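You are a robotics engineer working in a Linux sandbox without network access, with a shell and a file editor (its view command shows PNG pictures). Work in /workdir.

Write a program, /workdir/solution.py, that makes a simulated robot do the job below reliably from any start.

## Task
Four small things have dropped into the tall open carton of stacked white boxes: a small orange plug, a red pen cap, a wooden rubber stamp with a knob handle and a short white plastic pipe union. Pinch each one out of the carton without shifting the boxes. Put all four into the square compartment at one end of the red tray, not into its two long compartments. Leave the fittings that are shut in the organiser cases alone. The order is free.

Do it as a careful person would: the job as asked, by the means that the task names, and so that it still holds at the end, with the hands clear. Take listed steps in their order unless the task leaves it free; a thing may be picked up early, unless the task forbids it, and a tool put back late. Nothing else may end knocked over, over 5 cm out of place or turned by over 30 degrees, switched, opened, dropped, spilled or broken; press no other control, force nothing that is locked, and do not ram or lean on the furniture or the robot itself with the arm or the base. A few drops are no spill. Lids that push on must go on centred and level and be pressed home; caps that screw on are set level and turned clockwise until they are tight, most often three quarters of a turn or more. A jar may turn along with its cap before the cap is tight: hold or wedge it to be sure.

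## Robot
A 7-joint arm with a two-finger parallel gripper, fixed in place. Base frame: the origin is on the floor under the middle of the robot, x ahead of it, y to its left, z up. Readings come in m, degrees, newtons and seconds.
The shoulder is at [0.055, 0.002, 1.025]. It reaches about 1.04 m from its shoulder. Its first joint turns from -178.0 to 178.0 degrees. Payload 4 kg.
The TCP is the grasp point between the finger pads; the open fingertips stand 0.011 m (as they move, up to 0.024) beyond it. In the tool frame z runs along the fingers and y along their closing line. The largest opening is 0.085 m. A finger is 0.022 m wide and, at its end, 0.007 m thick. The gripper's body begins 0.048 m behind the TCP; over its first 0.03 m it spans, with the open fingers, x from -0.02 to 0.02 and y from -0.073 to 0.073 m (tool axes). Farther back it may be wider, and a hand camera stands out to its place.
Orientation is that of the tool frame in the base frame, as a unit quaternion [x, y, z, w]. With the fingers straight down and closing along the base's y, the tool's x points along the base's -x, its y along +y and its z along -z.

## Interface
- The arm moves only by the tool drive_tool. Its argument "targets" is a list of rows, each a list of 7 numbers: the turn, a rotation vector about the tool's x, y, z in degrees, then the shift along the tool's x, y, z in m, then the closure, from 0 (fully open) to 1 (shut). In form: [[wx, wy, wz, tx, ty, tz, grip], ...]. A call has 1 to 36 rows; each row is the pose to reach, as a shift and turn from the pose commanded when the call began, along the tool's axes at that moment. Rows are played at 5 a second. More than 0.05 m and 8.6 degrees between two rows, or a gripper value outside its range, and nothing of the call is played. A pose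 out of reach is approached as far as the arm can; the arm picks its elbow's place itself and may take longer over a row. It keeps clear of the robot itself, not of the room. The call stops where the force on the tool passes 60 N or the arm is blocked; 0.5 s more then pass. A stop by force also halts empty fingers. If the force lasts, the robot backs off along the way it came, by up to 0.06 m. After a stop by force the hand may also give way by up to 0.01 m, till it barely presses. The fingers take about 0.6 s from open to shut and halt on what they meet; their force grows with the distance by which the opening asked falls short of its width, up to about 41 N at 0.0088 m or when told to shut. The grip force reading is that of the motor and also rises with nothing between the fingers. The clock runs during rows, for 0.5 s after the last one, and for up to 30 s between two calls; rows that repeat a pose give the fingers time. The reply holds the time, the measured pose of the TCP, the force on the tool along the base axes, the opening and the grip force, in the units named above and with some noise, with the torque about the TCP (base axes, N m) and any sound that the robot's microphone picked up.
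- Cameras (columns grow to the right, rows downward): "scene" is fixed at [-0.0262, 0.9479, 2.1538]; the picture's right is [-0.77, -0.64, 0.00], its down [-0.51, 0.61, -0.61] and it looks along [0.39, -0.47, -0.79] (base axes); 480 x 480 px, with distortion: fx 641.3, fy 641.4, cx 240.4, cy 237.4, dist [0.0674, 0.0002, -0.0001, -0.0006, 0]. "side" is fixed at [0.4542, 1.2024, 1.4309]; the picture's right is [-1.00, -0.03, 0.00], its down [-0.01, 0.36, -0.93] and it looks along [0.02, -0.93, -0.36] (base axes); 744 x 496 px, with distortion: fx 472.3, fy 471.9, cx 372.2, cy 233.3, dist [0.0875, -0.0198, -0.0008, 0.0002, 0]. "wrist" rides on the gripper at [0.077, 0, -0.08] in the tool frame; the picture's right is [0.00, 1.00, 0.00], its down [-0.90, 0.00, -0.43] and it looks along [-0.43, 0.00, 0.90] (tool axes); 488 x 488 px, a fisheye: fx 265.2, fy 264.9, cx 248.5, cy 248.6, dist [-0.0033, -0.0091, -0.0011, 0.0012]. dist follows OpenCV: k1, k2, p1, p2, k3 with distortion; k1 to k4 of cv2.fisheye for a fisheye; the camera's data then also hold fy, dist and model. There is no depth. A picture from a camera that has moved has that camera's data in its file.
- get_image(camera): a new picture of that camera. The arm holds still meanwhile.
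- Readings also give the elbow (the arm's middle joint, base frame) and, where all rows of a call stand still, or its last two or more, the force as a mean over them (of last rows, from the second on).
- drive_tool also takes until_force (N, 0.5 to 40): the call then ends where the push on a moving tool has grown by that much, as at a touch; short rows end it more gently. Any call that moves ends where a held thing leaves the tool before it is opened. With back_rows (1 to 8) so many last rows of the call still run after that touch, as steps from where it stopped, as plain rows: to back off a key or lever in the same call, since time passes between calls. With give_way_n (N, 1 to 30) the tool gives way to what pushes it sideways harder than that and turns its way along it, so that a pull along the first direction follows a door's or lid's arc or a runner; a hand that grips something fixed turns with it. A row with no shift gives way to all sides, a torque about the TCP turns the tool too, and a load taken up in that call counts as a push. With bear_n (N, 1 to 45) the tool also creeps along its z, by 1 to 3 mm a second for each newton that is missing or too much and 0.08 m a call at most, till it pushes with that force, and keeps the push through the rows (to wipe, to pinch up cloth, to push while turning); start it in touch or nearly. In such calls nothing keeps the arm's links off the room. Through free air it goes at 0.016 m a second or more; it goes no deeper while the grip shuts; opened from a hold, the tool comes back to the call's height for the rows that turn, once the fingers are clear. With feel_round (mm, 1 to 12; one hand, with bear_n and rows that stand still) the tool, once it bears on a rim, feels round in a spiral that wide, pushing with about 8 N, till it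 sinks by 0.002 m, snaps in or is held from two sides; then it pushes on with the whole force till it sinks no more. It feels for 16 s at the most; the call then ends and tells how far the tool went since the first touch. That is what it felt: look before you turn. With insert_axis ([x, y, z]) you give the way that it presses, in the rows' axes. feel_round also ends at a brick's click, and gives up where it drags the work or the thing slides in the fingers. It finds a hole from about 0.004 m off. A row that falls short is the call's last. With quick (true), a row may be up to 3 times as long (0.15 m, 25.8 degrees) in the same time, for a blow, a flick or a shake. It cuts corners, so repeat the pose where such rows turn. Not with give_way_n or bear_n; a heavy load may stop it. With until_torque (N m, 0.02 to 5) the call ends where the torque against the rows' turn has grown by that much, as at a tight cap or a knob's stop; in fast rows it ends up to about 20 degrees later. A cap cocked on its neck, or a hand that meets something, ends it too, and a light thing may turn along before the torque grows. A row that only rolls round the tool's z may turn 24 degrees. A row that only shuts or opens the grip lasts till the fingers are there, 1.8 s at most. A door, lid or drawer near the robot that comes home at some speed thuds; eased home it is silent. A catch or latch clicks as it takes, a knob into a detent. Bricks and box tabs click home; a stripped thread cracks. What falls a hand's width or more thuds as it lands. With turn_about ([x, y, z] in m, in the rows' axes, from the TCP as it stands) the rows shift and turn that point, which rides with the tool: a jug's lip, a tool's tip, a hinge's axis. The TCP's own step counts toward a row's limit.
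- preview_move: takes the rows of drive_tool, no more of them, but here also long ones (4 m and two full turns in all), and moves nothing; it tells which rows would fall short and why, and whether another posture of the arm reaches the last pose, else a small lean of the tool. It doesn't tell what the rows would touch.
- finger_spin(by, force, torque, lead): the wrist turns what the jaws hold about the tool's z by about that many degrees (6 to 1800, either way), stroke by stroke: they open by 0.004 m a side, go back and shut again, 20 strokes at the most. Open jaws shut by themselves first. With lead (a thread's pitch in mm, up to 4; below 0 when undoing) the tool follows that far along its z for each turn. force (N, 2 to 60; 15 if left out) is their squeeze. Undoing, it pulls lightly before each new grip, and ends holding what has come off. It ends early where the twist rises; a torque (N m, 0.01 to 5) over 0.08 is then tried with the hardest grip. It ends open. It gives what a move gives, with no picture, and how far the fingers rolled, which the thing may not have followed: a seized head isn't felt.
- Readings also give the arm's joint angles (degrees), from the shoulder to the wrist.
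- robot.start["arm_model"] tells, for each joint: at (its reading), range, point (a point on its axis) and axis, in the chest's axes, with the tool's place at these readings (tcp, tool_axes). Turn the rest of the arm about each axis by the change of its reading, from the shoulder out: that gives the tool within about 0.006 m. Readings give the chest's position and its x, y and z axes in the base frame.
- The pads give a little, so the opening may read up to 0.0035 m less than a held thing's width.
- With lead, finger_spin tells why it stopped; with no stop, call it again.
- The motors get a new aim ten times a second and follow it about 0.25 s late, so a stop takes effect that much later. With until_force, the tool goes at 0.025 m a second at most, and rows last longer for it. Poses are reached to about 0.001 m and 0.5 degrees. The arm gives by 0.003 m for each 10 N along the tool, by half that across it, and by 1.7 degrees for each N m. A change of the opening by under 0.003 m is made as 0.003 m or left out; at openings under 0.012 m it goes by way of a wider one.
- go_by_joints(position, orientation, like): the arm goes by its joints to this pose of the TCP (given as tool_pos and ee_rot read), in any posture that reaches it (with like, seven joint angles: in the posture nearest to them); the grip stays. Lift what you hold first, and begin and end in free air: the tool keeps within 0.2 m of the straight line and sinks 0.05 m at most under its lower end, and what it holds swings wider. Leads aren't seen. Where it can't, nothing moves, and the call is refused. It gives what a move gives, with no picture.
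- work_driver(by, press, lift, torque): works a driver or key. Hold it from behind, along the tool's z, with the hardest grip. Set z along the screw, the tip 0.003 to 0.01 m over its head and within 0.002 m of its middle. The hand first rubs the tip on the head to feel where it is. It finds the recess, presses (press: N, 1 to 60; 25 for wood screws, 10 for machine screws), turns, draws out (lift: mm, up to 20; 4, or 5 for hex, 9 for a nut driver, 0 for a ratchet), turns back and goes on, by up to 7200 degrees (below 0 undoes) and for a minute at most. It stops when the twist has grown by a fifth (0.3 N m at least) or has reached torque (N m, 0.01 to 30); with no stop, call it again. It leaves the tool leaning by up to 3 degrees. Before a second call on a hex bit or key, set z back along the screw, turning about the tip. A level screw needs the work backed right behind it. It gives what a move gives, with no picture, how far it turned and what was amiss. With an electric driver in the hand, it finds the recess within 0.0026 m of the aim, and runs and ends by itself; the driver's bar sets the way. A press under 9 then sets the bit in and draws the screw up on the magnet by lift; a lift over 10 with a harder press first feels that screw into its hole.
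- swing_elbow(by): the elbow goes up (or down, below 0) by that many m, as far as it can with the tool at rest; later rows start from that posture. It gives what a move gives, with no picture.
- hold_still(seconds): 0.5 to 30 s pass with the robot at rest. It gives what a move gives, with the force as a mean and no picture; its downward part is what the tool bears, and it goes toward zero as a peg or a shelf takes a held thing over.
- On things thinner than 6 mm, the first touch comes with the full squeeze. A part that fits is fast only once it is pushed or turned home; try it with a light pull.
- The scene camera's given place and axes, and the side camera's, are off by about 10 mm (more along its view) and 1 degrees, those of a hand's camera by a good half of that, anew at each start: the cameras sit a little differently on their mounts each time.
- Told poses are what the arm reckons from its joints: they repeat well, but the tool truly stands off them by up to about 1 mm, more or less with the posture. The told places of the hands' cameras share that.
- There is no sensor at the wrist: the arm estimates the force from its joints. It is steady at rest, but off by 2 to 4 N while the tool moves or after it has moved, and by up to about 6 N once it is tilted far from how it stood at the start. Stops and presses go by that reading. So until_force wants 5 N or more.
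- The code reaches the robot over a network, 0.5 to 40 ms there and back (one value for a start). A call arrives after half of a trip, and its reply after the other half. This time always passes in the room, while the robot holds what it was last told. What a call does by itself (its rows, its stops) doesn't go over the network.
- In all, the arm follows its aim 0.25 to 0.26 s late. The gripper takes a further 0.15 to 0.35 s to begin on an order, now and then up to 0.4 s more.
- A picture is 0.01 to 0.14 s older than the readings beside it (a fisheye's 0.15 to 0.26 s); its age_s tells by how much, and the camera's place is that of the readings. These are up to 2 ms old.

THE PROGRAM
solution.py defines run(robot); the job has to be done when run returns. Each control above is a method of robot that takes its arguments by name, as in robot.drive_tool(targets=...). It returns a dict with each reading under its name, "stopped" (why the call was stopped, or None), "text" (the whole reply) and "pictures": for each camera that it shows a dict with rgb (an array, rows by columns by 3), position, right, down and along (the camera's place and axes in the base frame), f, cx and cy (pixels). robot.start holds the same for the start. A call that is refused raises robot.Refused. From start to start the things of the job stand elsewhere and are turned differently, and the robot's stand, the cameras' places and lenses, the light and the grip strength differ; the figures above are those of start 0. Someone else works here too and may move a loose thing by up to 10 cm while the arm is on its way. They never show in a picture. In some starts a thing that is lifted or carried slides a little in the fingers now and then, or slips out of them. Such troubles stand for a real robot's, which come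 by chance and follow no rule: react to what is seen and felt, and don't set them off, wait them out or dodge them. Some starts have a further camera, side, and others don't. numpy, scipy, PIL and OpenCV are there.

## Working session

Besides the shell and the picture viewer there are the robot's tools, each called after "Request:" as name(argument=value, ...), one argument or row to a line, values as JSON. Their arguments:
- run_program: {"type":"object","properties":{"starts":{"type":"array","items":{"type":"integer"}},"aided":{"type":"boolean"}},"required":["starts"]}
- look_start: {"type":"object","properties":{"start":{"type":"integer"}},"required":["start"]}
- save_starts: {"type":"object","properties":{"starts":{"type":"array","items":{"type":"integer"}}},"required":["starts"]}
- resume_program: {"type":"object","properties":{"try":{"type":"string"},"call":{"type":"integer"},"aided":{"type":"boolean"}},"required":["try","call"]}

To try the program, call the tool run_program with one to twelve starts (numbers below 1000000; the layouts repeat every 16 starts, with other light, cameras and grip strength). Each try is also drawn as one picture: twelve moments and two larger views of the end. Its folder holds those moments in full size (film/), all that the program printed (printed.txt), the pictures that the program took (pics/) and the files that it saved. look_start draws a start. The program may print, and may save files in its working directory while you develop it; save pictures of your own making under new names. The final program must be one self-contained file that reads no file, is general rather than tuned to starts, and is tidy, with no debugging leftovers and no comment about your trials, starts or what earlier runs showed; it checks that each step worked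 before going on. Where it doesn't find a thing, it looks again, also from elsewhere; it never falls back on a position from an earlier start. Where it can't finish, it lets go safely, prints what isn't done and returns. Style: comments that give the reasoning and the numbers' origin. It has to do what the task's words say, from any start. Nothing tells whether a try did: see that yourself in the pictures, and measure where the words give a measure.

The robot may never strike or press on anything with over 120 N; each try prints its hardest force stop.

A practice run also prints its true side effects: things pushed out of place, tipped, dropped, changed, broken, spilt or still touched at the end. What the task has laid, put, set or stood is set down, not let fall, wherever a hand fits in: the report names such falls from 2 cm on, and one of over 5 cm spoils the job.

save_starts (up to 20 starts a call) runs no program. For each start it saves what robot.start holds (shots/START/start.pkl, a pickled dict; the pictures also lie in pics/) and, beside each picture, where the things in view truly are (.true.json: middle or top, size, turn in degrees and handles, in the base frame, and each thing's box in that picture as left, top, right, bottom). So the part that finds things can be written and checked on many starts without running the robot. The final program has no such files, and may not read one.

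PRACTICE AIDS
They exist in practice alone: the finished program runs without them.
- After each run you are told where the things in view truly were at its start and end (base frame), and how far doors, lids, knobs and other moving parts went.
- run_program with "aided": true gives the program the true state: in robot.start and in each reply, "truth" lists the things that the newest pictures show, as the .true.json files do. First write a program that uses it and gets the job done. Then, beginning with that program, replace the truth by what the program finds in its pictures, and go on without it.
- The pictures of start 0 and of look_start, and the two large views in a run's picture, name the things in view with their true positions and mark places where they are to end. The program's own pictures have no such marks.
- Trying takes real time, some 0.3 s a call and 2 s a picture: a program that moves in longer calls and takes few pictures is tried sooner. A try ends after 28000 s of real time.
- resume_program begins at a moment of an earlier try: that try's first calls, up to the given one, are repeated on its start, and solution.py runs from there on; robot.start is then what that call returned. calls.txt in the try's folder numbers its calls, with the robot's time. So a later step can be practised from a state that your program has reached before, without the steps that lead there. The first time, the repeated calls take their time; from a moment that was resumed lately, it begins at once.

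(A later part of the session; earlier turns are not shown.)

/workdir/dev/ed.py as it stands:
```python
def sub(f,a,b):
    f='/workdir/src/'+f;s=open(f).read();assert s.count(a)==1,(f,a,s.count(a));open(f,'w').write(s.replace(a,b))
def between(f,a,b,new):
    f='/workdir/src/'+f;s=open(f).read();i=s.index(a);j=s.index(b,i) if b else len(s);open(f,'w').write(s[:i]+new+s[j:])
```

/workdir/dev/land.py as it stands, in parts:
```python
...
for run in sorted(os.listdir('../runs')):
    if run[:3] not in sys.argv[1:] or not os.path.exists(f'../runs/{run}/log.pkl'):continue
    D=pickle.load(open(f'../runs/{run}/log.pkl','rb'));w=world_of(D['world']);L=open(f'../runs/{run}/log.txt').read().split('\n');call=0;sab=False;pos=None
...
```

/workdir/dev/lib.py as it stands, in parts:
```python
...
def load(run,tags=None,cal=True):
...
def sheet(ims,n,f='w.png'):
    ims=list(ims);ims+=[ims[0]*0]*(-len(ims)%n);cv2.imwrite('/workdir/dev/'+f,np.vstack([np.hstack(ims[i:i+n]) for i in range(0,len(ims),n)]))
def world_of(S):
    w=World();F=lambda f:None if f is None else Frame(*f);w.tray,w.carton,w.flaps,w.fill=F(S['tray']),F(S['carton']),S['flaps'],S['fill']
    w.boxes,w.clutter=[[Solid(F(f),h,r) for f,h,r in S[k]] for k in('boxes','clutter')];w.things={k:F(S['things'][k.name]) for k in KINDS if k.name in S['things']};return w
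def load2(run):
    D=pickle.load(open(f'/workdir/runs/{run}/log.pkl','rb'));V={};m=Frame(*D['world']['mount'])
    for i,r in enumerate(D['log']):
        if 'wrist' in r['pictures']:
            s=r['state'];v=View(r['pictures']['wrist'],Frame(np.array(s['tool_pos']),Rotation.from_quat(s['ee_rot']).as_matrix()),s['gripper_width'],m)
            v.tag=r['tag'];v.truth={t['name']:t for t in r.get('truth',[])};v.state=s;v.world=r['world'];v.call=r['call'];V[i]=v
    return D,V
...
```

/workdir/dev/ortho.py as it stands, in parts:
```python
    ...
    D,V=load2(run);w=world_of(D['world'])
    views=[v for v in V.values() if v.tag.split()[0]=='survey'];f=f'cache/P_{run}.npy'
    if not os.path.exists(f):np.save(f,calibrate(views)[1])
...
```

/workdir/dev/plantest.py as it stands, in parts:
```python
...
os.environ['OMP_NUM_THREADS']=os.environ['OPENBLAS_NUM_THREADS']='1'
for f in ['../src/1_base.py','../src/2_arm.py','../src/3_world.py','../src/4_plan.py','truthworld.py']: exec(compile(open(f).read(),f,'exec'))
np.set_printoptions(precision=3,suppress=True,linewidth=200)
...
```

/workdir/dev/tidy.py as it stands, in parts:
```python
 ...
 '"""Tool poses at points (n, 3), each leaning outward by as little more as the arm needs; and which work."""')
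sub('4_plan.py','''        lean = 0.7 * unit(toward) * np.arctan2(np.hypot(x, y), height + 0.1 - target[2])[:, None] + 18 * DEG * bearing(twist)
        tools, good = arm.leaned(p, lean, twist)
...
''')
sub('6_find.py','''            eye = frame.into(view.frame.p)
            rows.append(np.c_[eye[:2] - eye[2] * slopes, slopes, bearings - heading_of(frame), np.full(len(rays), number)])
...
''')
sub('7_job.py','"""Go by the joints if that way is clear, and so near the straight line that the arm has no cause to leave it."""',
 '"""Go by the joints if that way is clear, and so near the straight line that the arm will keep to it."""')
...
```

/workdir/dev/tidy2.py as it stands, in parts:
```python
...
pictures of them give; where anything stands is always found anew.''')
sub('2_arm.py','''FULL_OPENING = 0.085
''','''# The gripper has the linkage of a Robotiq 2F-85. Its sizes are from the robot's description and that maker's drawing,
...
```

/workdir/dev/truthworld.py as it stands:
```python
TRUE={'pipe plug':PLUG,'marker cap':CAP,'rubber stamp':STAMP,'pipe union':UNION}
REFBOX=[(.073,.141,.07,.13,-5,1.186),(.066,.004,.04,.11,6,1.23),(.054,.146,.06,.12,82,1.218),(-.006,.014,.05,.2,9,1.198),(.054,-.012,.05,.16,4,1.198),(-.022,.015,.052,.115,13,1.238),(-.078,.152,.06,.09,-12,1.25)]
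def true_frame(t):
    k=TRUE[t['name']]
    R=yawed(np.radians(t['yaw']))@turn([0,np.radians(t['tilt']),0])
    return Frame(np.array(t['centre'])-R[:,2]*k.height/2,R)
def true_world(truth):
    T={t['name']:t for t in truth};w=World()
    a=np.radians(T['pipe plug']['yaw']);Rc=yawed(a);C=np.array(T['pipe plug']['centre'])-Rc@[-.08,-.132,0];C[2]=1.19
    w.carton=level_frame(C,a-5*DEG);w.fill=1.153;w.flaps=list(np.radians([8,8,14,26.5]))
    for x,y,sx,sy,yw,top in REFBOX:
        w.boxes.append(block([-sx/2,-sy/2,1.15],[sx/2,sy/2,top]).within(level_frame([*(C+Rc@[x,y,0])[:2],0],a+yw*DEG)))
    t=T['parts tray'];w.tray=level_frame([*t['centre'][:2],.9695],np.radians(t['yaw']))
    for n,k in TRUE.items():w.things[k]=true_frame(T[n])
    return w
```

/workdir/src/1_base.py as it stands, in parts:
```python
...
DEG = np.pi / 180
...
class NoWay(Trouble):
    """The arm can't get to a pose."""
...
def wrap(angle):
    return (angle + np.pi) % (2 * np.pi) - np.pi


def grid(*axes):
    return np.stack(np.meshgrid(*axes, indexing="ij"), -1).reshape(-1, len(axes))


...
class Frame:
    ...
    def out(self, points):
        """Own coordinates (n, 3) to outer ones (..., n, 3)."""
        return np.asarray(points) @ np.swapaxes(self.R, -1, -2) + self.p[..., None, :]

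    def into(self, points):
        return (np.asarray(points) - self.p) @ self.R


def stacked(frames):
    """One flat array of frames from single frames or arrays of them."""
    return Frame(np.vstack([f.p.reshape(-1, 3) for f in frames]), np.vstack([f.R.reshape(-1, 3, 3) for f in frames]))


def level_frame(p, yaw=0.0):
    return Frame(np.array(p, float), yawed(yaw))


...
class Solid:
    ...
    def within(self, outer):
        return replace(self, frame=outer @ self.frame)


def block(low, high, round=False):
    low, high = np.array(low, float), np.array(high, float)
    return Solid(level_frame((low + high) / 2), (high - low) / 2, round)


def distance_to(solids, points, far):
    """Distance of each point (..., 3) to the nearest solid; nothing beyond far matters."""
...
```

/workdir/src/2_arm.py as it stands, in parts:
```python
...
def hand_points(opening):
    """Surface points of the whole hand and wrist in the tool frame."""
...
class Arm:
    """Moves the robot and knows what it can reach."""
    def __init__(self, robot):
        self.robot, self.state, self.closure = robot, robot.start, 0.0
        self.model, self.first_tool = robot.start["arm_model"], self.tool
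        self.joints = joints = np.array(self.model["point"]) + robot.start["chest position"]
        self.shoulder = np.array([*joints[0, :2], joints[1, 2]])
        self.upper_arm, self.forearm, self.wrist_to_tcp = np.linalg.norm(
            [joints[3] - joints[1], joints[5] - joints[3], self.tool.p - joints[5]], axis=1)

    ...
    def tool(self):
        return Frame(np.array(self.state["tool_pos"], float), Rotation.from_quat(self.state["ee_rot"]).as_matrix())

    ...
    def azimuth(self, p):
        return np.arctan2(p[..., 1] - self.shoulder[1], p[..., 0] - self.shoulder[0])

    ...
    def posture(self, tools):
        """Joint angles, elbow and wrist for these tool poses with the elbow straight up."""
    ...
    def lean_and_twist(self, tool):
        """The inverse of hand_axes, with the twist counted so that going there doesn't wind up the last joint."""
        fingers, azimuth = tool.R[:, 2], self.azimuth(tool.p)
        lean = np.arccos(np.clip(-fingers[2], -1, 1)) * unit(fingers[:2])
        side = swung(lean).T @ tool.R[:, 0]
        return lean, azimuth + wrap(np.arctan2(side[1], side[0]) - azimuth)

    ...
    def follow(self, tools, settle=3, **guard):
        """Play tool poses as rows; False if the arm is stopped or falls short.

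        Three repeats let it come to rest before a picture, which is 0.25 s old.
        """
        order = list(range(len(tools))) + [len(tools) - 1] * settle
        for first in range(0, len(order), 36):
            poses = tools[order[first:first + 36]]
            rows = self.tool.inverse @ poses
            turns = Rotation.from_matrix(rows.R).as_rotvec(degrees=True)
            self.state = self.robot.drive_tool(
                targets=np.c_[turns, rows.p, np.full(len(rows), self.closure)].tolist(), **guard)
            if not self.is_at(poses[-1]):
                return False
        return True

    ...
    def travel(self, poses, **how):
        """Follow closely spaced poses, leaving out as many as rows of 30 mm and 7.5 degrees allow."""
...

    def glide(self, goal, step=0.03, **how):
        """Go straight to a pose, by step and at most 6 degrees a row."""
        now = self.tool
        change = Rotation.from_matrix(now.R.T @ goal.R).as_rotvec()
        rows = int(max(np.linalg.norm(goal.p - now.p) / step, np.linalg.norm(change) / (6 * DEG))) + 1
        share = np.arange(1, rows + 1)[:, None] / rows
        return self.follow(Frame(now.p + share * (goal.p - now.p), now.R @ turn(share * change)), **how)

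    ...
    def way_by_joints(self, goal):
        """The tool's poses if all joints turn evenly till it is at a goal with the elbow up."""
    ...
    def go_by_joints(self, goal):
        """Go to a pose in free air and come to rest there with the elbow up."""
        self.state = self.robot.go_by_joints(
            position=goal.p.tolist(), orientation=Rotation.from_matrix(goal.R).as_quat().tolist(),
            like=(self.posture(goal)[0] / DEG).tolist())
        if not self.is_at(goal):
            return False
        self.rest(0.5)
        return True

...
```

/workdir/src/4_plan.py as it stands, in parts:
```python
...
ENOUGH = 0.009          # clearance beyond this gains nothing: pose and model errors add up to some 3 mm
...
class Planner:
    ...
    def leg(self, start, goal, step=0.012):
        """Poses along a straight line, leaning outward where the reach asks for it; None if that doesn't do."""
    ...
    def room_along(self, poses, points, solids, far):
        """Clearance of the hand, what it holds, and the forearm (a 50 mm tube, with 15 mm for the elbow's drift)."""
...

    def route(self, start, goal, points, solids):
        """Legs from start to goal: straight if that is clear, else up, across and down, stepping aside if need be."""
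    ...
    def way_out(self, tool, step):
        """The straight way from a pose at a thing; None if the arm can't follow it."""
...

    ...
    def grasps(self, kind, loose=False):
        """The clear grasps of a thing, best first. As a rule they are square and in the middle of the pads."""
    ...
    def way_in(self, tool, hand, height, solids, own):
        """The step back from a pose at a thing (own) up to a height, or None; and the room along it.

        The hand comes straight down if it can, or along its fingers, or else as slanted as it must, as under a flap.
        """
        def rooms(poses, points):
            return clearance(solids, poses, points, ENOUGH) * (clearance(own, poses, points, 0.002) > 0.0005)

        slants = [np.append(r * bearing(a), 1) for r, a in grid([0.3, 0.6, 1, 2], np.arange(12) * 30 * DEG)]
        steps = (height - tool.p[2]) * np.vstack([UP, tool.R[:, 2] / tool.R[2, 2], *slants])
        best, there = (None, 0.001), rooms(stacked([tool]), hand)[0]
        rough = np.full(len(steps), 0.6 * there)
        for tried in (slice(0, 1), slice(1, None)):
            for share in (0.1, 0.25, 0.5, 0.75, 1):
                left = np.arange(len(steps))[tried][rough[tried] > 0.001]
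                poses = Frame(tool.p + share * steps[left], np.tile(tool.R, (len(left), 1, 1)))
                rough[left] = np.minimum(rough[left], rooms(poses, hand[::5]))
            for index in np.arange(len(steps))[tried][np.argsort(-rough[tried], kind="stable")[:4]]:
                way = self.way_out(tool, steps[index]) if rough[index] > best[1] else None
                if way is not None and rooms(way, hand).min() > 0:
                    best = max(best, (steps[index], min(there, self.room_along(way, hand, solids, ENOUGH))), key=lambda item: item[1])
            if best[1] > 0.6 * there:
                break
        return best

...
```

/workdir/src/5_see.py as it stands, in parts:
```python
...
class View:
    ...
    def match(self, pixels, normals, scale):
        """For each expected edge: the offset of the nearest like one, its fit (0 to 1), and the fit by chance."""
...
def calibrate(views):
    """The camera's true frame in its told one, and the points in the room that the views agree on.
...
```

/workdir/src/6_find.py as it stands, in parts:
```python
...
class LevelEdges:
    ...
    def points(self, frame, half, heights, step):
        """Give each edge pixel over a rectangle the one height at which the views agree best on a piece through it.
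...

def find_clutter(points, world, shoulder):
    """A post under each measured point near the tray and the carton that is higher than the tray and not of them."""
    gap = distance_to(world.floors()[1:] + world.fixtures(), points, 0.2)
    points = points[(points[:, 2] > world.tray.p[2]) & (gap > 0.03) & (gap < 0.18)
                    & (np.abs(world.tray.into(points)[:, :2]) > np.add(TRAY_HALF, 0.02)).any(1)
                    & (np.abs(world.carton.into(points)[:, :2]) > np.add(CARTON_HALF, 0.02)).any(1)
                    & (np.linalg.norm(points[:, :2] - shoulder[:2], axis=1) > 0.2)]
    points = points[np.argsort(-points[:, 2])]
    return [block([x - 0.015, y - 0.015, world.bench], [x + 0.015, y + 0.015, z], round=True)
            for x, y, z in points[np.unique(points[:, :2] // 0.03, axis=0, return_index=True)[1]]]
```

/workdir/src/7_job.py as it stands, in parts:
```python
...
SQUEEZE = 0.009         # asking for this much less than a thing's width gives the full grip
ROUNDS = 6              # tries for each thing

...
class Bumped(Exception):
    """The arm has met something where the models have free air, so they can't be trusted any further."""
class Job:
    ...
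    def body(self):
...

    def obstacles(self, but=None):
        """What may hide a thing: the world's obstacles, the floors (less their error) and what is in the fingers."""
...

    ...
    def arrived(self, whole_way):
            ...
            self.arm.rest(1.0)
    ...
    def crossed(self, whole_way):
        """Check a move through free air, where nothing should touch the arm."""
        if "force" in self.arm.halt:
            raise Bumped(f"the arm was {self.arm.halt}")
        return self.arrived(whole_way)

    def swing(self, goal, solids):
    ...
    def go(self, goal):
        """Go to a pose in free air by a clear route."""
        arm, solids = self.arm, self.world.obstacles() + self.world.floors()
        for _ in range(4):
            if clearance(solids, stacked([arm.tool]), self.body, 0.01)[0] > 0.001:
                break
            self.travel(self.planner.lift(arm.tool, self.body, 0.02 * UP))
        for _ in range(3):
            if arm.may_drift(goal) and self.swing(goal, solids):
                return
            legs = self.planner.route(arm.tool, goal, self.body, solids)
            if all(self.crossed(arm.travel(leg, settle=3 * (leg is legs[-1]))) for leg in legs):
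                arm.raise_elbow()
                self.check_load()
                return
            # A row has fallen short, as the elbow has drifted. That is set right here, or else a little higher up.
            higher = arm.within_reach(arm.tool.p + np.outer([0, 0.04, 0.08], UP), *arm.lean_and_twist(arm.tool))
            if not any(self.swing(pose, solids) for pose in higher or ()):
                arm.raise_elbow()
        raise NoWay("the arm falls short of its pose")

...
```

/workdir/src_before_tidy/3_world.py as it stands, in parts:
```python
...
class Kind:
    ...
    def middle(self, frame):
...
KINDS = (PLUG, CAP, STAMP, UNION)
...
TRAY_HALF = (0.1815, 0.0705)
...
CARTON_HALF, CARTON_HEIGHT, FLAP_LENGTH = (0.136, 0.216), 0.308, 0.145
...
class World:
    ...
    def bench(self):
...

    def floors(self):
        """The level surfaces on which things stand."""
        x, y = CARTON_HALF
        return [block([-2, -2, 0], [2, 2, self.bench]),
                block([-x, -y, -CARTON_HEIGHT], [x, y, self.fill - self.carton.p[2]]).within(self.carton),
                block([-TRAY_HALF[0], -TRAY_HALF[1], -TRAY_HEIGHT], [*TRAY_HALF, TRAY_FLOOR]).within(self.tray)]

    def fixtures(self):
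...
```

View /workdir/dev/w.png

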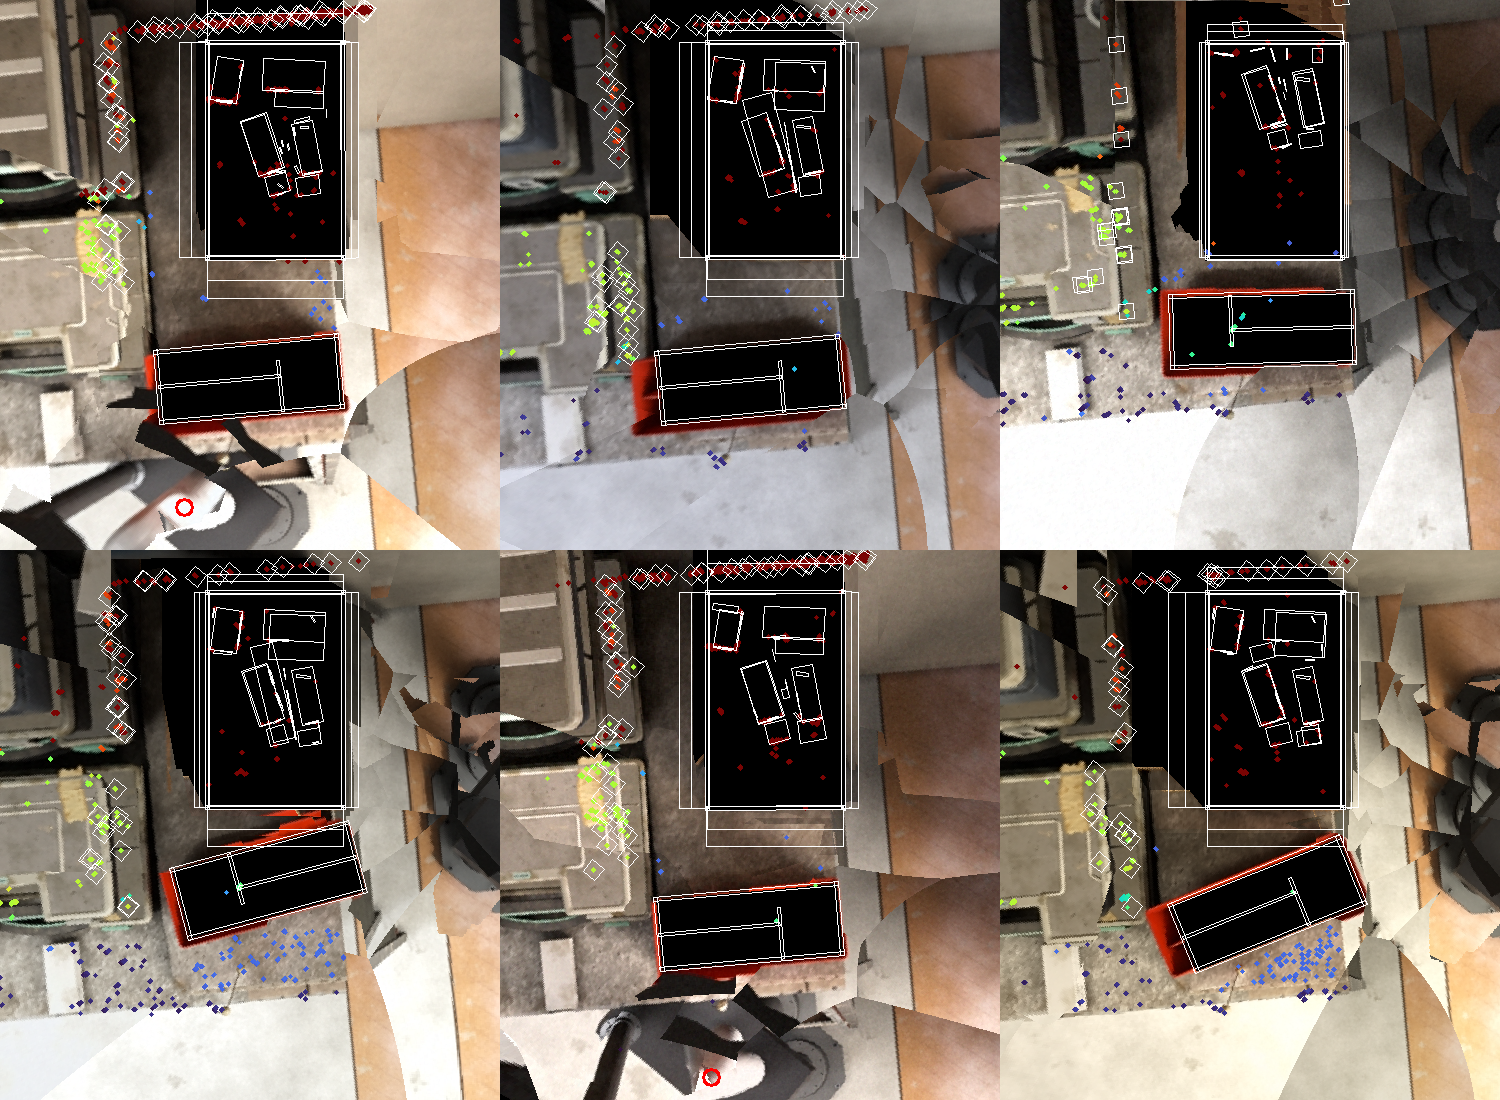

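```bash
cd /workdir/dev; cat > e1.py <<'E'
from ed import *
between('6_find.py','def find_clutter',None,'''def find_clutter(points, world, shoulder):
    """A block under each measured point round the tray and the carton that is higher than the bench.

    Smooth and clear surfaces give no points, so each one stands for a hand's length of ground beside and behind it.
    """
    gap, (beyond, outward) = distance_to(world.floors() + world.fixtures(), points, 0.04), world.beyond(points)
    off_robot = np.linalg.norm(points[:, :2] - shoulder[:2], axis=1) > 0.2
    near = np.flatnonzero((gap > 0.03) & (beyond > 0.02) & (beyond < 0.18) & off_robot)
    near = near[np.argsort(-points[near, 2])]
    return [block([-min(0.02, beyond[i] - 0.015), -0.12, world.bench], [0.25, 0.12, points[i, 2]]).within(
            level_frame([*points[i, :2], 0], outward[i]))
            for i in near[np.unique(points[near, :2] // 0.03, axis=0, return_index=True)[1]]]
''')
sub('3_world.py','''    def floors(self):
''','''    def beyond(self, points):
        """How far points lie outside the ground that the carton and the tray span, and the bearing of that way out."""
        corners = grid([-1, 1], [-1, 1], [0])
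        sides = ConvexHull(np.vstack([self.carton.out(corners * [*CARTON_HALF, 0]),
                                      self.tray.out(corners * [*TRAY_HALF, 0])])[:, :2]).equations
        distances = points[..., :2] @ sides[:, :2].T + sides[:, 2]
        return distances.max(-1), np.arctan2(sides[:, 1], sides[:, 0])[distances.argmax(-1)]

    def floors(self):
''')
E
python e1.py; cat > clut.py <<'E'
from lib import *
ims=[];runs=[r for r in sorted(os.listdir('../runs')) if r[:3] in('008','009','010','011') and os.path.exists(f'../runs/{r}/log.pkl')]
for run in runs:
    f=f'cache/P_{run}.npy'
    D=pickle.load(open(f'../runs/{run}/log.pkl','rb'));w=world_of(D['world']);del D
    if not os.path.exists(f):
        D,V=load2(run);np.save(f,calibrate([v for v in V.values() if v.tag.split()[0]=='survey'])[1]);del D,V
    P=np.load(f);c=w.carton;w.clutter=[];w.clutter=find_clutter(P,w,np.array([.055,0,1.025]))
    if c.into(w.tray.p)[1]>0:c=c@level_frame([0,0,0],np.pi)
    sc=220;H,W=270,210
    Q=lambda q:np.c_[(.55+q[:,0])*sc,(.42-q[:,1])*sc].astype(np.int32);im=np.zeros((H,W,3),np.uint8)
    col=lambda z:[int(x) for x in cv2.applyColorMap(np.uint8([[np.clip((z-.85)/.4*255,0,255)]]),cv2.COLORMAP_TURBO)[0,0]]
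    for b in sorted(w.clutter,key=lambda b:b.half[2]):
        q=b.frame.out(grid([-1,1],[-1,1],[-1,1])*b.half);cv2.fillConvexPoly(im,cv2.convexHull(Q(c.into(q))),col(q[:,2].max()))
    for b in w.fixtures()[:18]:
        q=c.into(b.frame.out(grid([-1,1],[-1,1],[-1,1])*b.half));cv2.polylines(im,[cv2.convexHull(Q(q))],True,(255,255,255),1)
    cv2.polylines(im,[Q(np.array([[-.55,-.45],[-.25,-.45],[-.25,.25]]))],False,(0,0,255),1)
    cv2.putText(im,f'{run[9:]} n{len(w.clutter)}',(5,262),0,.45,(255,255,255));ims.append(im)
sheet(ims,7)
E
time python clut.py
```

```text
real	1m8.111s
user	1m32.180s
sys	0m6.707s
```

View /workdir/dev/w.png

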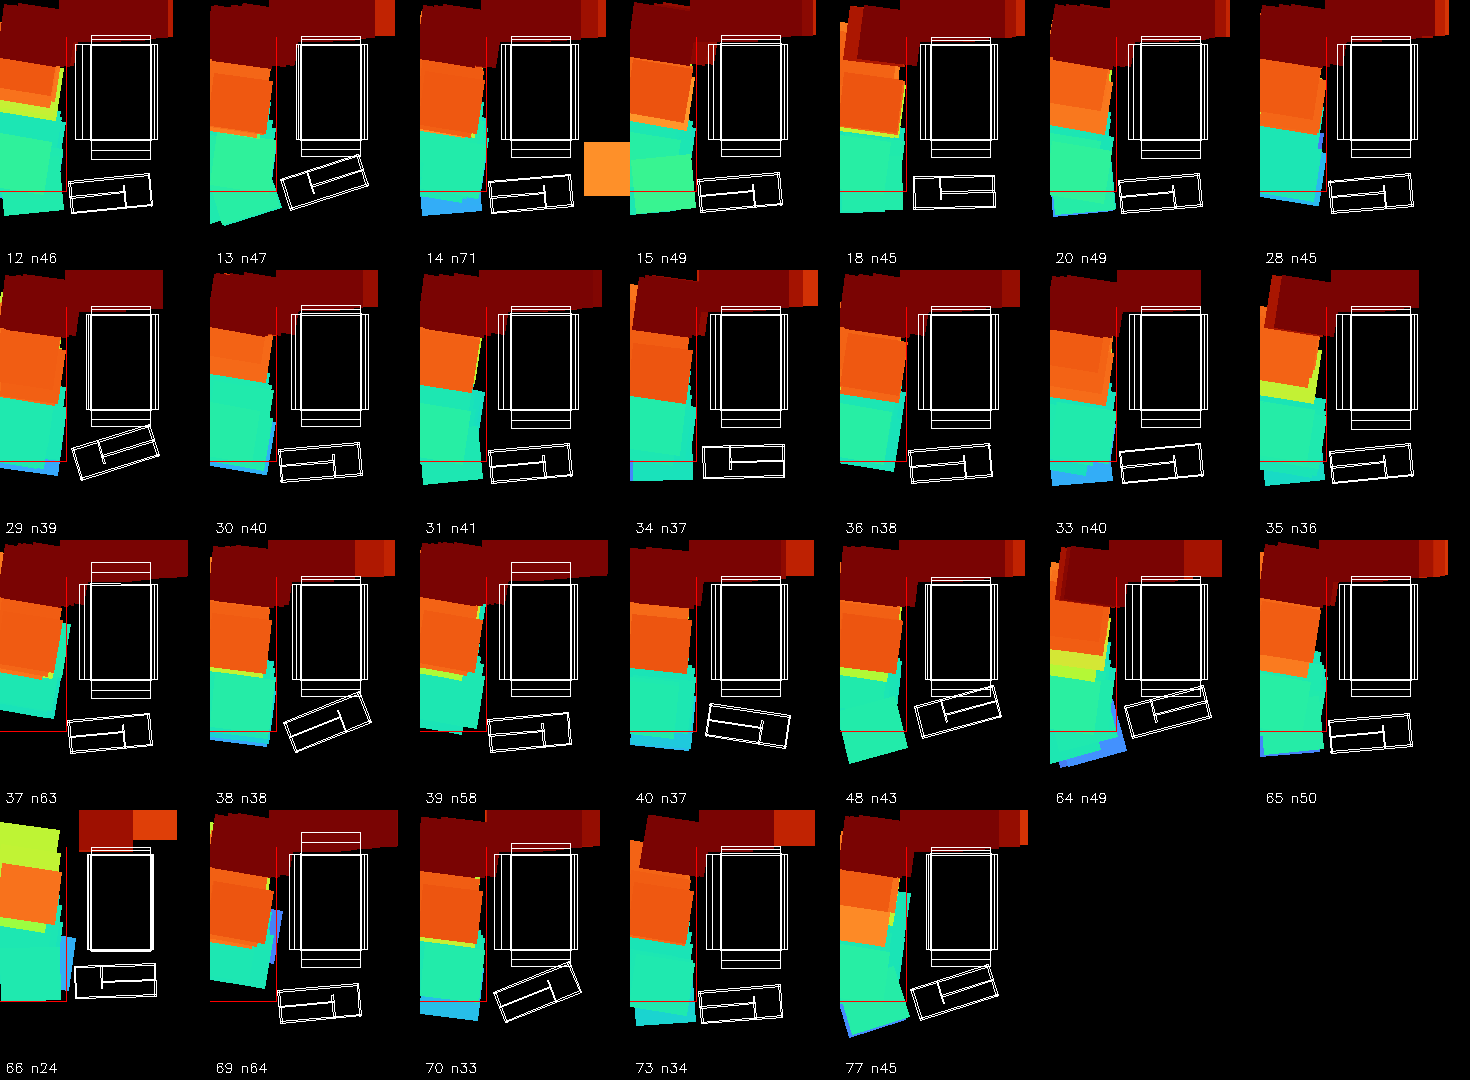

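```bash
cd /workdir/dev; cat > e2.py <<'E'
from ed import *
between('6_find.py','def find_clutter',None,'''def find_clutter(points, world, shoulder):
    """A block under each measured point round the tray and the carton that is higher than the bench.

    Smooth and clear surfaces give no points, so each one stands for a hand's length of ground beside and behind it.
    A point with no two others near it is more likely a false match.
    """
    gap, beyond = distance_to(world.floors() + world.fixtures(), points, 0.04), world.beyond(points)[0]
    off_robot = np.linalg.norm(points[:, :2] - shoulder[:2], axis=1) > 0.2
    points = points[(gap > 0.03) & (beyond > 0.02) & (beyond < 0.18) & off_robot]
    points = points[np.argsort(-points[:, 2])]
    points = points[np.unique(points[:, :2] // 0.03, axis=0, return_index=True)[1]]
    points = points[(np.linalg.norm(points[:, None, :2] - points[:, :2], axis=2) < 0.16).sum(1) > 2]
    return [block([-min(0.02, far - 0.015), -0.16, world.bench], [0.25, 0.16, z]).within(level_frame([x, y, 0], out))
            for (x, y, z), far, out in zip(points, *world.beyond(points))]
''')
E
python e2.py; python clut.py
cat > w1.py <<'E'
from lib import *
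for run,call in(('011_start69',106),('011_start65',None)):
    D=pickle.load(open(f'../runs/{run}/log.pkl','rb'))
    L=open(f'../runs/{run}/log.txt').read().split('\n');n=0
    for l in L:
        if l[:1].isdigit():n=int(l.split()[0])
        if l.startswith('##') or 'pick' in l:print(run,n,l[:120])
E
python w1.py
```

```text
011_start69 65       pick orange plug lean 7 twist 0 room 9.0 w 0.023 span 0.023 away [0.     0.     0.0517] 19.6s
011_start69 74 #### drop orange plug transit [0.4653 0.1136 1.2604]
011_start69 77 ## the orange plug slipped; looking again
011_start69 91       pick orange plug lean 40 twist 142 room 4.2 w 0.023 span 0.024 away [-0.0255  0.003   0.031 ] 21.6s
011_start69 92 ## no clear way for the hand; looking again
011_start69 106       pick orange plug lean 38 twist 141 room 3.4 w 0.023 span 0.024 away [-0.0307  0.      0.0307] 33.7s
011_start69 107 ## no clear way for the hand; looking again
011_start69 108       pick red pen cap lean 13 twist 0 room 9.0 w 0.018 span 0.018 away [0.     0.     0.0419] 5.7s
011_start69 117 #### drop red pen cap transit [0.5238 0.0704 1.2664]
011_start69 120 ## the red pen cap slipped; looking again
011_start69 134       pick red pen cap lean 45 twist 112 room 9.0 w 0.018 span 0.032 away [-0.0565  0.0326  0.0326] 61.6s
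011_start69 139 ## Giving up: the arm was stopped in row 2: the force on the tool passed its limit at 80 N (the readings are from after 
011_start69 139 ## Not in the square compartment: orange plug, red pen cap, rubber stamp, pipe union
011_start65 64       pick orange plug lean 22 twist 0 room 9.0 w 0.023 span 0.023 away [0.     0.     0.0536] 11.8s
011_start65 73 #### drop orange plug transit [0.4876 0.4259 1.2619]
011_start65 76 ## the orange plug slipped; looking again
011_start65 88       pick orange plug lean 13 twist 110 room 4.4 w 0.023 span 0.024 away [-0.0134  0.0232  0.0446] 7.3s
011_start65 100 ## the orange plug slipped; looking again
011_start65 113       pick red pen cap lean 13 twist 0 room 9.0 w 0.018 span 0.018 away [0.     0.     0.0419] 2.2s
011_start65 123 #### drop red pen cap transit [0.5114 0.3427 1.2654]
011_start65 126 ## the red pen cap slipped; looking again
011_start65 140       pick red pen cap lean 25 twist 153 room 6.2 w 0.018 span 0.042 away [-0.0121  0.019   0.0475] 45.0s
011_start65 141 ## no clear way for the hand; looking again
011_start65 151       pick red pen cap lean 41 twist -20 room 7.1 w 0.018 span 0.028 away [0.     0.0137 0.0456] 77.7s
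011_start65 152 ## no clear way for the hand; looking again
011_start65 153       pick rubber stamp lean 13 twist 0 room 9.0 w 0.028 span 0.028 away [0.     0.     0.0465] 2.2s
011_start65 161 #### drop rubber stamp lift [0.5451 0.2084 1.3011]
011_start65 164 ## the rubber stamp slipped; looking again
011_start65 176       pick rubber stamp lean 13 twist 24 room 9.0 w 0.028 span 0.028 away [0.    0.    0.055] 7.6s
011_start65 186 ## the rubber stamp slipped; looking again
011_start65 208       pick rubber stamp lean 16 twist 4 room 4.9 w 0.029 span 0.034 away [0.     0.     0.0459] 5.6s
011_start65 236       pick pipe union lean 37 twist 20 room 9.0 w 0.038 span 0.038 away [0.     0.     0.0465] 1.1s
011_start65 244 #### drop pipe union lift [0.7438 0.2641 1.3015]
011_start65 247 ## the pipe union slipped; looking again
011_start65 257       pick pipe union lean 37 twist 0 room 9.0 w 0.038 span 0.038 away [0.     0.     0.0465] 1.1s
011_start65 366 ## the orange plug wasn't found; looking again
011_start65 376       pick red pen cap lean 38 twist 155 room 1.6 w 0.018 span 0.03 away [0.     0.0327 0.0327] 29.0s
011_start65 377 ## no clear way for the hand; looking again
011_start65 388       pick red pen cap lean 38 twist 153 room 2.3 w 0.018 span 0.028 away [0.0328 0.0568 0.0328] 35.0s
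011_start65 389 ## no clear way for the hand; looking again
011_start65 400       pick red pen cap lean 38 twist 154 room 1.1 w 0.018 span 0.032 away [0.     0.0202 0.0336] 31.2s
011_start65 401 ## no clear way for the hand; looking again
011_start65 409 ## Not in the square compartment: orange plug, red pen cap
```

View /workdir/dev/w.png

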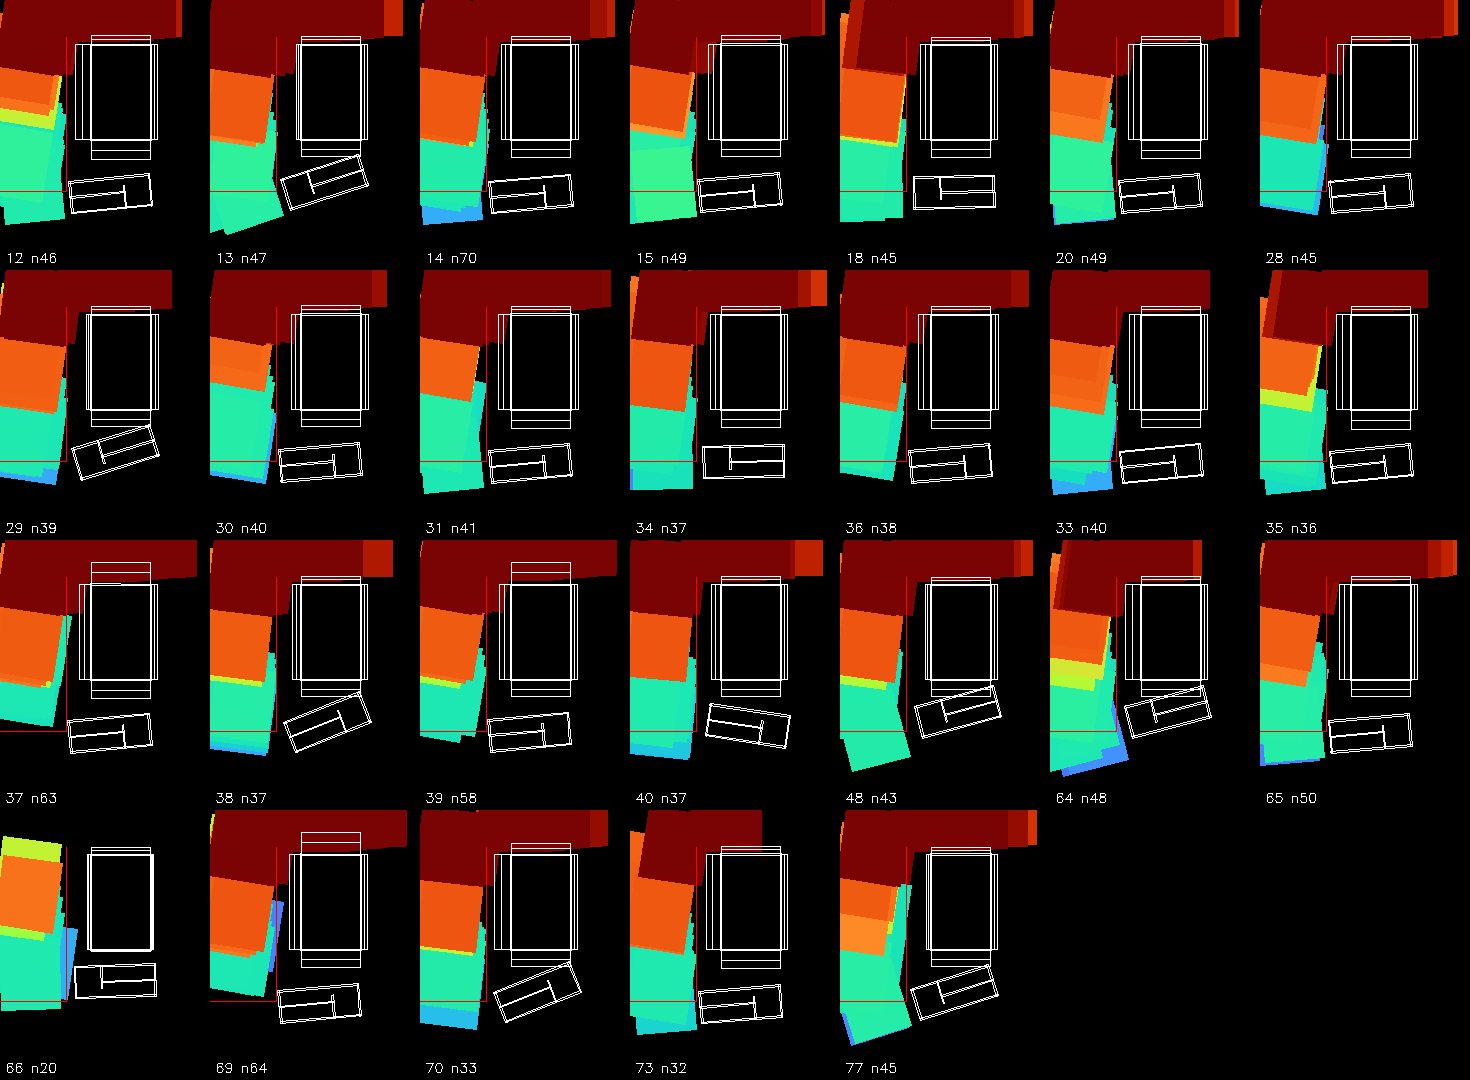

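```bash
cd /workdir/dev; cat > caselib.py <<'E'
from lib import *
def case(run,call):
    """Planner with the world as of the first picture after / last before a call, and the new clutter"""
    D=pickle.load(open(f'../runs/{run}/log.pkl','rb'))
    after=[r for r in D['log'] if r['call']>call];before=[r for r in D['log'] if r['call']<=call]
    w=world_of((after[0] if after else D)['world']);f=f'cache/P_{run}.npy'
    class R:start=D['start']
    arm=Arm(R);arm.state=before[-1]['state']
    if os.path.exists(f):w.clutter=[];w.clutter=find_clutter(np.load(f),w,arm.shoulder)
    return Planner(arm,w)
E
cat > w2.py <<'E'
from caselib import *
run,call,k=sys.argv[1],int(sys.argv[2]),KINDS[int(sys.argv[3])]
pl=case(run,call);w,arm=pl.world,pl.arm;solids=w.obstacles()+w.floors()
print('thing C',w.carton.into(k.middle(w.things[k])),'T',w.tray.into(k.middle(w.things[k])),np.degrees(w.flaps))
for loose in(False,True):
  seen=set()
  for g in itertools.islice(pl.grasps(k,loose),60):
    l,t=arm.lean_and_twist(g.tool);key=(round(np.linalg.norm(l)/DEG/8),round(np.arctan2(l[1],l[0])/DEG/20),round(t/DEG/30))
    if key in seen:continue
    seen.add(key);hand=hand_points(g.opening);hover=pl.way_out(g.tool,g.away)[-1];t0=time.time()
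    try:r=[len(x) for x in pl.route(arm.tool,hover,hand,solids)]
    except NoWay:r=None
    print(loose,'lean',round(np.linalg.norm(l)/DEG),round(wrap(np.arctan2(l[1],l[0])-arm.azimuth(g.tool.p))/DEG),'tw',round((t-arm.azimuth(g.tool.p))/DEG),'room %.1f merit %.1f'%(g.room*1000,g.merit),'hover room %.1f'%(pl.room_along(stacked([hover]),hand,solids,.025)*1000),'q',(arm.posture(hover)[0]/DEG).round(),r,'%.1fs'%(time.time()-t0))
    if len(seen)>3:break
E
python w2.py 011_start65 141 1 & python w2.py 011_start69 92 0 > o2.txt; wait; cat o2.txt
```

```text
thing C [ 0.0581  0.2665 -0.3075] T [ 0.009   0.1931 -0.0843] [20. 30. 10. 14.]
True lean 26 -95 tw 153 room 6.5 merit -2.8 hover room 6.6 q [ 51.  66.   0.  18.  25. 103. 144.] None 3.0s
True lean 26 -98 tw 34 room 5.8 merit -2.8 hover room 5.8 q [ 51.  66.   0.  18.  25. 103.  25.] None 3.1s
True lean 30 -55 tw 158 room 6.5 merit -2.8 hover room 6.5 q [ 53.  48.   0.  60.  31.  65. 133.] None 3.2s
True lean 27 -98 tw 37 room 6.4 merit -2.9 hover room 6.4 q [ 52.  67.   0.  18.  26. 104.  28.] None 3.0s
thing C [ 0.003   0.2651 -0.2982] T [ 0.0659  0.1882 -0.0775] [20. 32. 10. 42.]
True lean 38 -21 tw 139 room 5.8 merit -2.5 hover room 6.3 q [ 34.  12.   0. 130.  74.  22.  57.] None 3.2s
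True lean 35 -16 tw 144 room 3.2 merit -3.1 hover room 3.2 q [ 30.  10.   0. 129.  59.  18.  79.] None 3.4s
True lean 41 -30 tw 143 room 2.2 merit -3.3 hover room 2.3 q [ 43.  14.   0. 129.  76.  33.  53.] None 3.4s
True lean 40 72 tw -87 room 2.3 merit -3.7 hover room 3.8 q [ -7.  29.   0. 103. -46.  63. -35.] None 3.3s
```

```bash
cd /workdir/dev; cat > e3.py <<'E'
from ed import *
sub('2_arm.py','''        self.robot, self.state, self.closure = robot, robot.start, 0.0
''','''        self.robot, self.state, self.closure = robot, robot.start, 0.0
        self.trail = stacked([self.tool])   # the poses of the last move, from its beginning
''')
sub('2_arm.py','''        order = list(range(len(tools))) + [len(tools) - 1] * settle
''','''        order, self.trail = list(range(len(tools))) + [len(tools) - 1] * settle, stacked([self.tool, tools])
''')
sub('2_arm.py','''    def glide(self, goal''','''    def retreat(self):
        """Go back along the last move, from wherever it was stopped."""
        offsets = self.tool.inverse @ self.trail
        reached = (np.linalg.norm(offsets.p, axis=1) + 0.2 * Rotation.from_matrix(offsets.R).magnitude()).argmin()
        back = self.trail[max(reached - 1, 0)::-1]
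        return self.glide(back[0], step=0.01, settle=0) and self.follow(back)

    def glide(self, goal''')
sub('2_arm.py','''        """Go to a pose in free air and come to rest there with the elbow up."""
''','''        """Go to a pose in free air and come to rest there with the elbow up."""
        self.trail = self.way_by_joints(goal)
''')
sub('7_job.py','''        if "force" in self.arm.halt:
            raise Bumped(f"the arm was {self.arm.halt}")
        return self.arrived(whole_way)
''','''        halt = self.arm.halt
        if "force" in halt:
            self.arm.retreat()
            raise Bumped(f"the arm was {halt}")
        return self.arrived(whole_way)

    def cross(self, leg, settle):
        """Follow a leg of a route. Low beside the tray and the carton too little is known, so the hand feels its way."""
        points = leg.out(self.body[::5])
        if not (self.world.beyond(points[points[..., 2] < self.world.bench + LOW])[0] > 0).any():
            return self.crossed(self.arm.travel(leg, settle=settle))
        # The force reading is off by up to 6 N as the hand tilts.
        whole_way = self.travel(leg, settle=settle, until_force=10)
        if "touch" in self.arm.halt:
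            self.arrived(self.arm.retreat())
            raise NoWay("the hand touched something on its way")
        return whole_way
''')
sub('7_job.py','''            if all(self.crossed(arm.travel(leg, settle=3 * (leg is legs[-1]))) for leg in legs):''','''            if all(self.cross(leg, settle=3 * (leg is legs[-1])) for leg in legs):''')
sub('7_job.py','''ROUNDS = 6 ''','''LOW = 0.14              # over the bench; what is higher than that shows well in the survey
ROUNDS = 6 ''')
E
python e3.py; cat ../runs/0{08,09,10,11}*/log.txt | grep -o 'stopped in row.*' | sed -E 's/[0-9.]+/N/g' | cut -c1-150 | sort | uniq -c; cat ../runs/0{08,09,10,11}*/log.txt | grep drive_tool | sed -E 's/.*q \[[^]]*\] ?//; s/[0-9.]+/N/g' | cut -c1-120 | sort | uniq -c | sort -rn | head
```

```text
     74 stopped in row N: the force on the tool changed by as much as was asked; the commanded pose now lies on the row's line, as far along as the tool got s
      1 stopped in row N: the force on the tool passed its limit at N N (the readings are from after the stop); the commanded pose is now the measured one
      1 stopped in row N: the force on the tool passed its limit at N N (the readings are from after the stop); the commanded pose is now the measured one sto
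     10 stopped in row N: the held thing left the tool; the commanded pose is now the measured one stopped in row N: the held thing left the tool; the command
   2616 
     74 stopped in row N: the force on the tool changed by as much as was asked; the commanded pose now lies on the row's line, 
     21  joints allow a turn about the tool's z of: [N, N]
     11  joints allow a turn about the tool's z of: [N, -N]
     10 stopped in row N: the held thing left the tool; the commanded pose is now the measured one stopped in row N: the held th
      1 stopped in row N: the force on the tool passed its limit at N N (the readings are from after the stop); the commanded po
```

```bash
cd /workdir/dev; cat > e4.py <<'E'
from ed import *
sub('2_arm.py','''        back = self.trail[max(reached - 1, 0)::-1]
        return self.glide(back[0], step=0.01, settle=0) and self.follow(back)
''','''        return all(self.glide(pose, settle=0) for pose in self.trail[max(reached - 1, 0)::-1])
''')
sub('7_job.py','if "touch" in self.arm.halt:','if "force" in self.arm.halt:')
sub('7_job.py','''"""Follow a leg of a route. Low beside the tray and the carton too little is known, so the hand feels its way."""''','''"""Follow a leg of a route. Little is known low beside the tray and the carton, so there it is felt along."""''')
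sub('4_plan.py','''                    best = max(best, (steps[index], min(there, self.room_along(way, hand, solids, ENOUGH))), key=lambda item: item[1])
''','''                    room = min(there, self.room_along(way, hand, solids, ENOUGH))
                    best = max(best, (steps[index], room), key=lambda item: item[1])
''')
E
python e4.py; ./lg.sh 011_start65 89 112 150; ./lg.sh 011_start65 262 300 150 | grep -E 'find_thing|settle orange' | head -20; grep -n '##' ../runs/011_start73/log.txt; python - <<'E'
from lib import *
for run in('011_start65','011_start73'):
    D=pickle.load(open(f'../runs/{run}/log.pkl','rb'));w=world_of(D['world'])
    for t in D['log'][-1]['truth']:
        if t['name'] in TRUE:print(run,t['name'],w.tray.into(np.array(t['centre'])).round(3),t['tilt'],t['foot_top_z'])
    print([(i,r['call'],r['tag'][:18]) for i,r in enumerate(D['log']) if i>len(D['log'])-5])
E
```

```text
89 close_in 5 t 191.8 [0.5269, 0.4644, 1.1492] F [-1.2, 0.7, 2.1] w 0.0404 0.0 q [40, 47, -5, 18, -5, 102, 1] 
90 close_in go 22 t 196.9 [0.5028, 0.4458, 1.1497] F [0.0, -0.7, 2.4] w 0.0404 0.1 q [51, 49, -3, 14, 17, 111, 106] 
91 close_in go 7 t 198.9 [0.5021, 0.4452, 0.9969] F [-1.5, -1.0, 2.6] w 0.0404 0.1 q [50, 50, -4, 40, 16, 93, 100] 
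92 close_in go 5 t 200.4 [0.4928, 0.4278, 0.9558] F [0.3, -0.2, 0.9] w 0.0404 0.0 q [49, 47, -5, 53, 16, 83, 98] 
93 picture 30 close_in
94 close_in 5 8 t 203.7 [0.5059, 0.405, 0.9122] F [-2.0, -1.3, 1.2] w 0.0404 0.0 q [46, 48, -5, 60, 17, 75, 98] 
95 picture 31 close_in
96 pinch 5 t 205.7 [0.5059, 0.4051, 0.9122] F [-2.0, -1.5, 0.9] w 0.0228 37.5 q [46, 48, -5, 60, 17, 75, 98] 
97 pinch 3 t 206.9 [0.4893, 0.4314, 0.9577] F [-0.1, 1.1, 1.5] w 0.0228 38.0 q [49, 47, -5, 52, 17, 84, 97] 
 set_down lean 13 twist 17 room 6.2 [0.3561 0.4522 0.9162] merit -1.0 up -0.26
98 deliver go 4 t 209.3 [0.4888, 0.4311, 1.053] F [0.2, 0.0, 0.2] w 0.0228 38.0 q [50, 47, -5, 36, 17, 100, 101] 
99 deliver go 14 t 211.4 [0.3834, 0.4489, 1.0544] F [0.1, 0.1, 1.9] w 0.0112 0.1 q [56, 46, 1, 37, 2, 108, 35] stopped in row 9: the held thing left t
100 deliver go arrived hold_still 0 t 213.0 [0.3836, 0.4487, 1.0541] F [-0.2, -0.4, 1.3] w 0.0144 0.0 q [56, 46, 1, 37, 2, 108, 35] 
## the orange plug slipped; looking again
101 recover hold_still 0 t 215.0 [0.3836, 0.4487, 1.054] F [-0.4, -0.3, 1.2] w 0.0144 0.0 q [56, 46, 1, 37, 2, 108, 35] 
103 hunt look_round tour open_hand 5 t 220.0 [0.3823, 0.4086, 1.1496] F [0.1, 0.7, 1.3] w 0.0848 0.1 q [40, 16, -4, 73, -15, 75, 45] 
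 settle orange plug 4v [0.3407 0.5239 0.8859] up -0.87 moved 11.0 fit 0.26
 find_thing orange plug 0.26
 settle orange plug 4v [0.3373 0.5236 0.8984] up -0.26 moved 2.0 fit 0.26
 find_thing orange plug 0.26
108:#### drop orange plug transit [ 0.4474 -0.3461  1.2609]
112:## the orange plug slipped; looking again
193:## the hand was stopped on its way down to the orange plug; looking again
274:## the fingers didn't shut on the orange plug; looking again
290:#### drop red pen cap transit [ 0.4486 -0.3438  1.2641]
294:## the red pen cap slipped; looking again
326:## no clear grasp for the red pen cap; looking again
352:## no clear grasp for the red pen cap; looking again
366:## the rubber stamp slipped; looking again
409:#### drop rubber stamp transit [ 0.4483 -0.2802  1.3005]
413:## the rubber stamp slipped; looking again
656:## the rubber stamp wasn't found; looking again
673:#### drop pipe union transit [ 0.4211 -0.3857  1.3046]
677:## the pipe union slipped; looking again
724:## the pipe union slipped; looking again
1000:## the rubber stamp wasn't found; looking again
1040:## no clear grasp for the red pen cap; looking again
1068:## no clear grasp for the red pen cap; looking again
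1095:## no clear grasp for the red pen cap; looking again
1120:## Not in the square compartment: red pen cap, rubber stamp
011_start65 pipe plug [ 0.104 -0.057 -0.068] 90 [0.881, 0.921]
011_start65 rubber stamp [ 0.119 -0.035 -0.059] 108 [0.868, 0.951]
011_start65 marker cap [ 0.01   0.19  -0.079] 89 [0.878, 0.903]
011_start65 pipe union [ 0.099  0.016 -0.043] 0 [0.886, 0.966]
[(127, 400, 'look_round tour'), (128, 405, 'tour'), (129, 407, 'tour'), (130, 409, 'tour')]
011_start73 pipe plug [ 0.085  0.368 -0.955] 105 [-0.01, 0.037]
011_start73 rubber stamp [ 0.137  0.023 -0.067] 91 [0.885, 0.916]
011_start73 marker cap [ 0.048  0.204 -0.076] 90 [0.882, 0.902]
011_start73 pipe union [ 0.098  0.018 -0.041] 2 [0.886, 0.967]
[(170, 517, 'look_round tour'), (171, 521, 'tour'), (172, 524, 'tour'), (173, 526, 'tour')]
```

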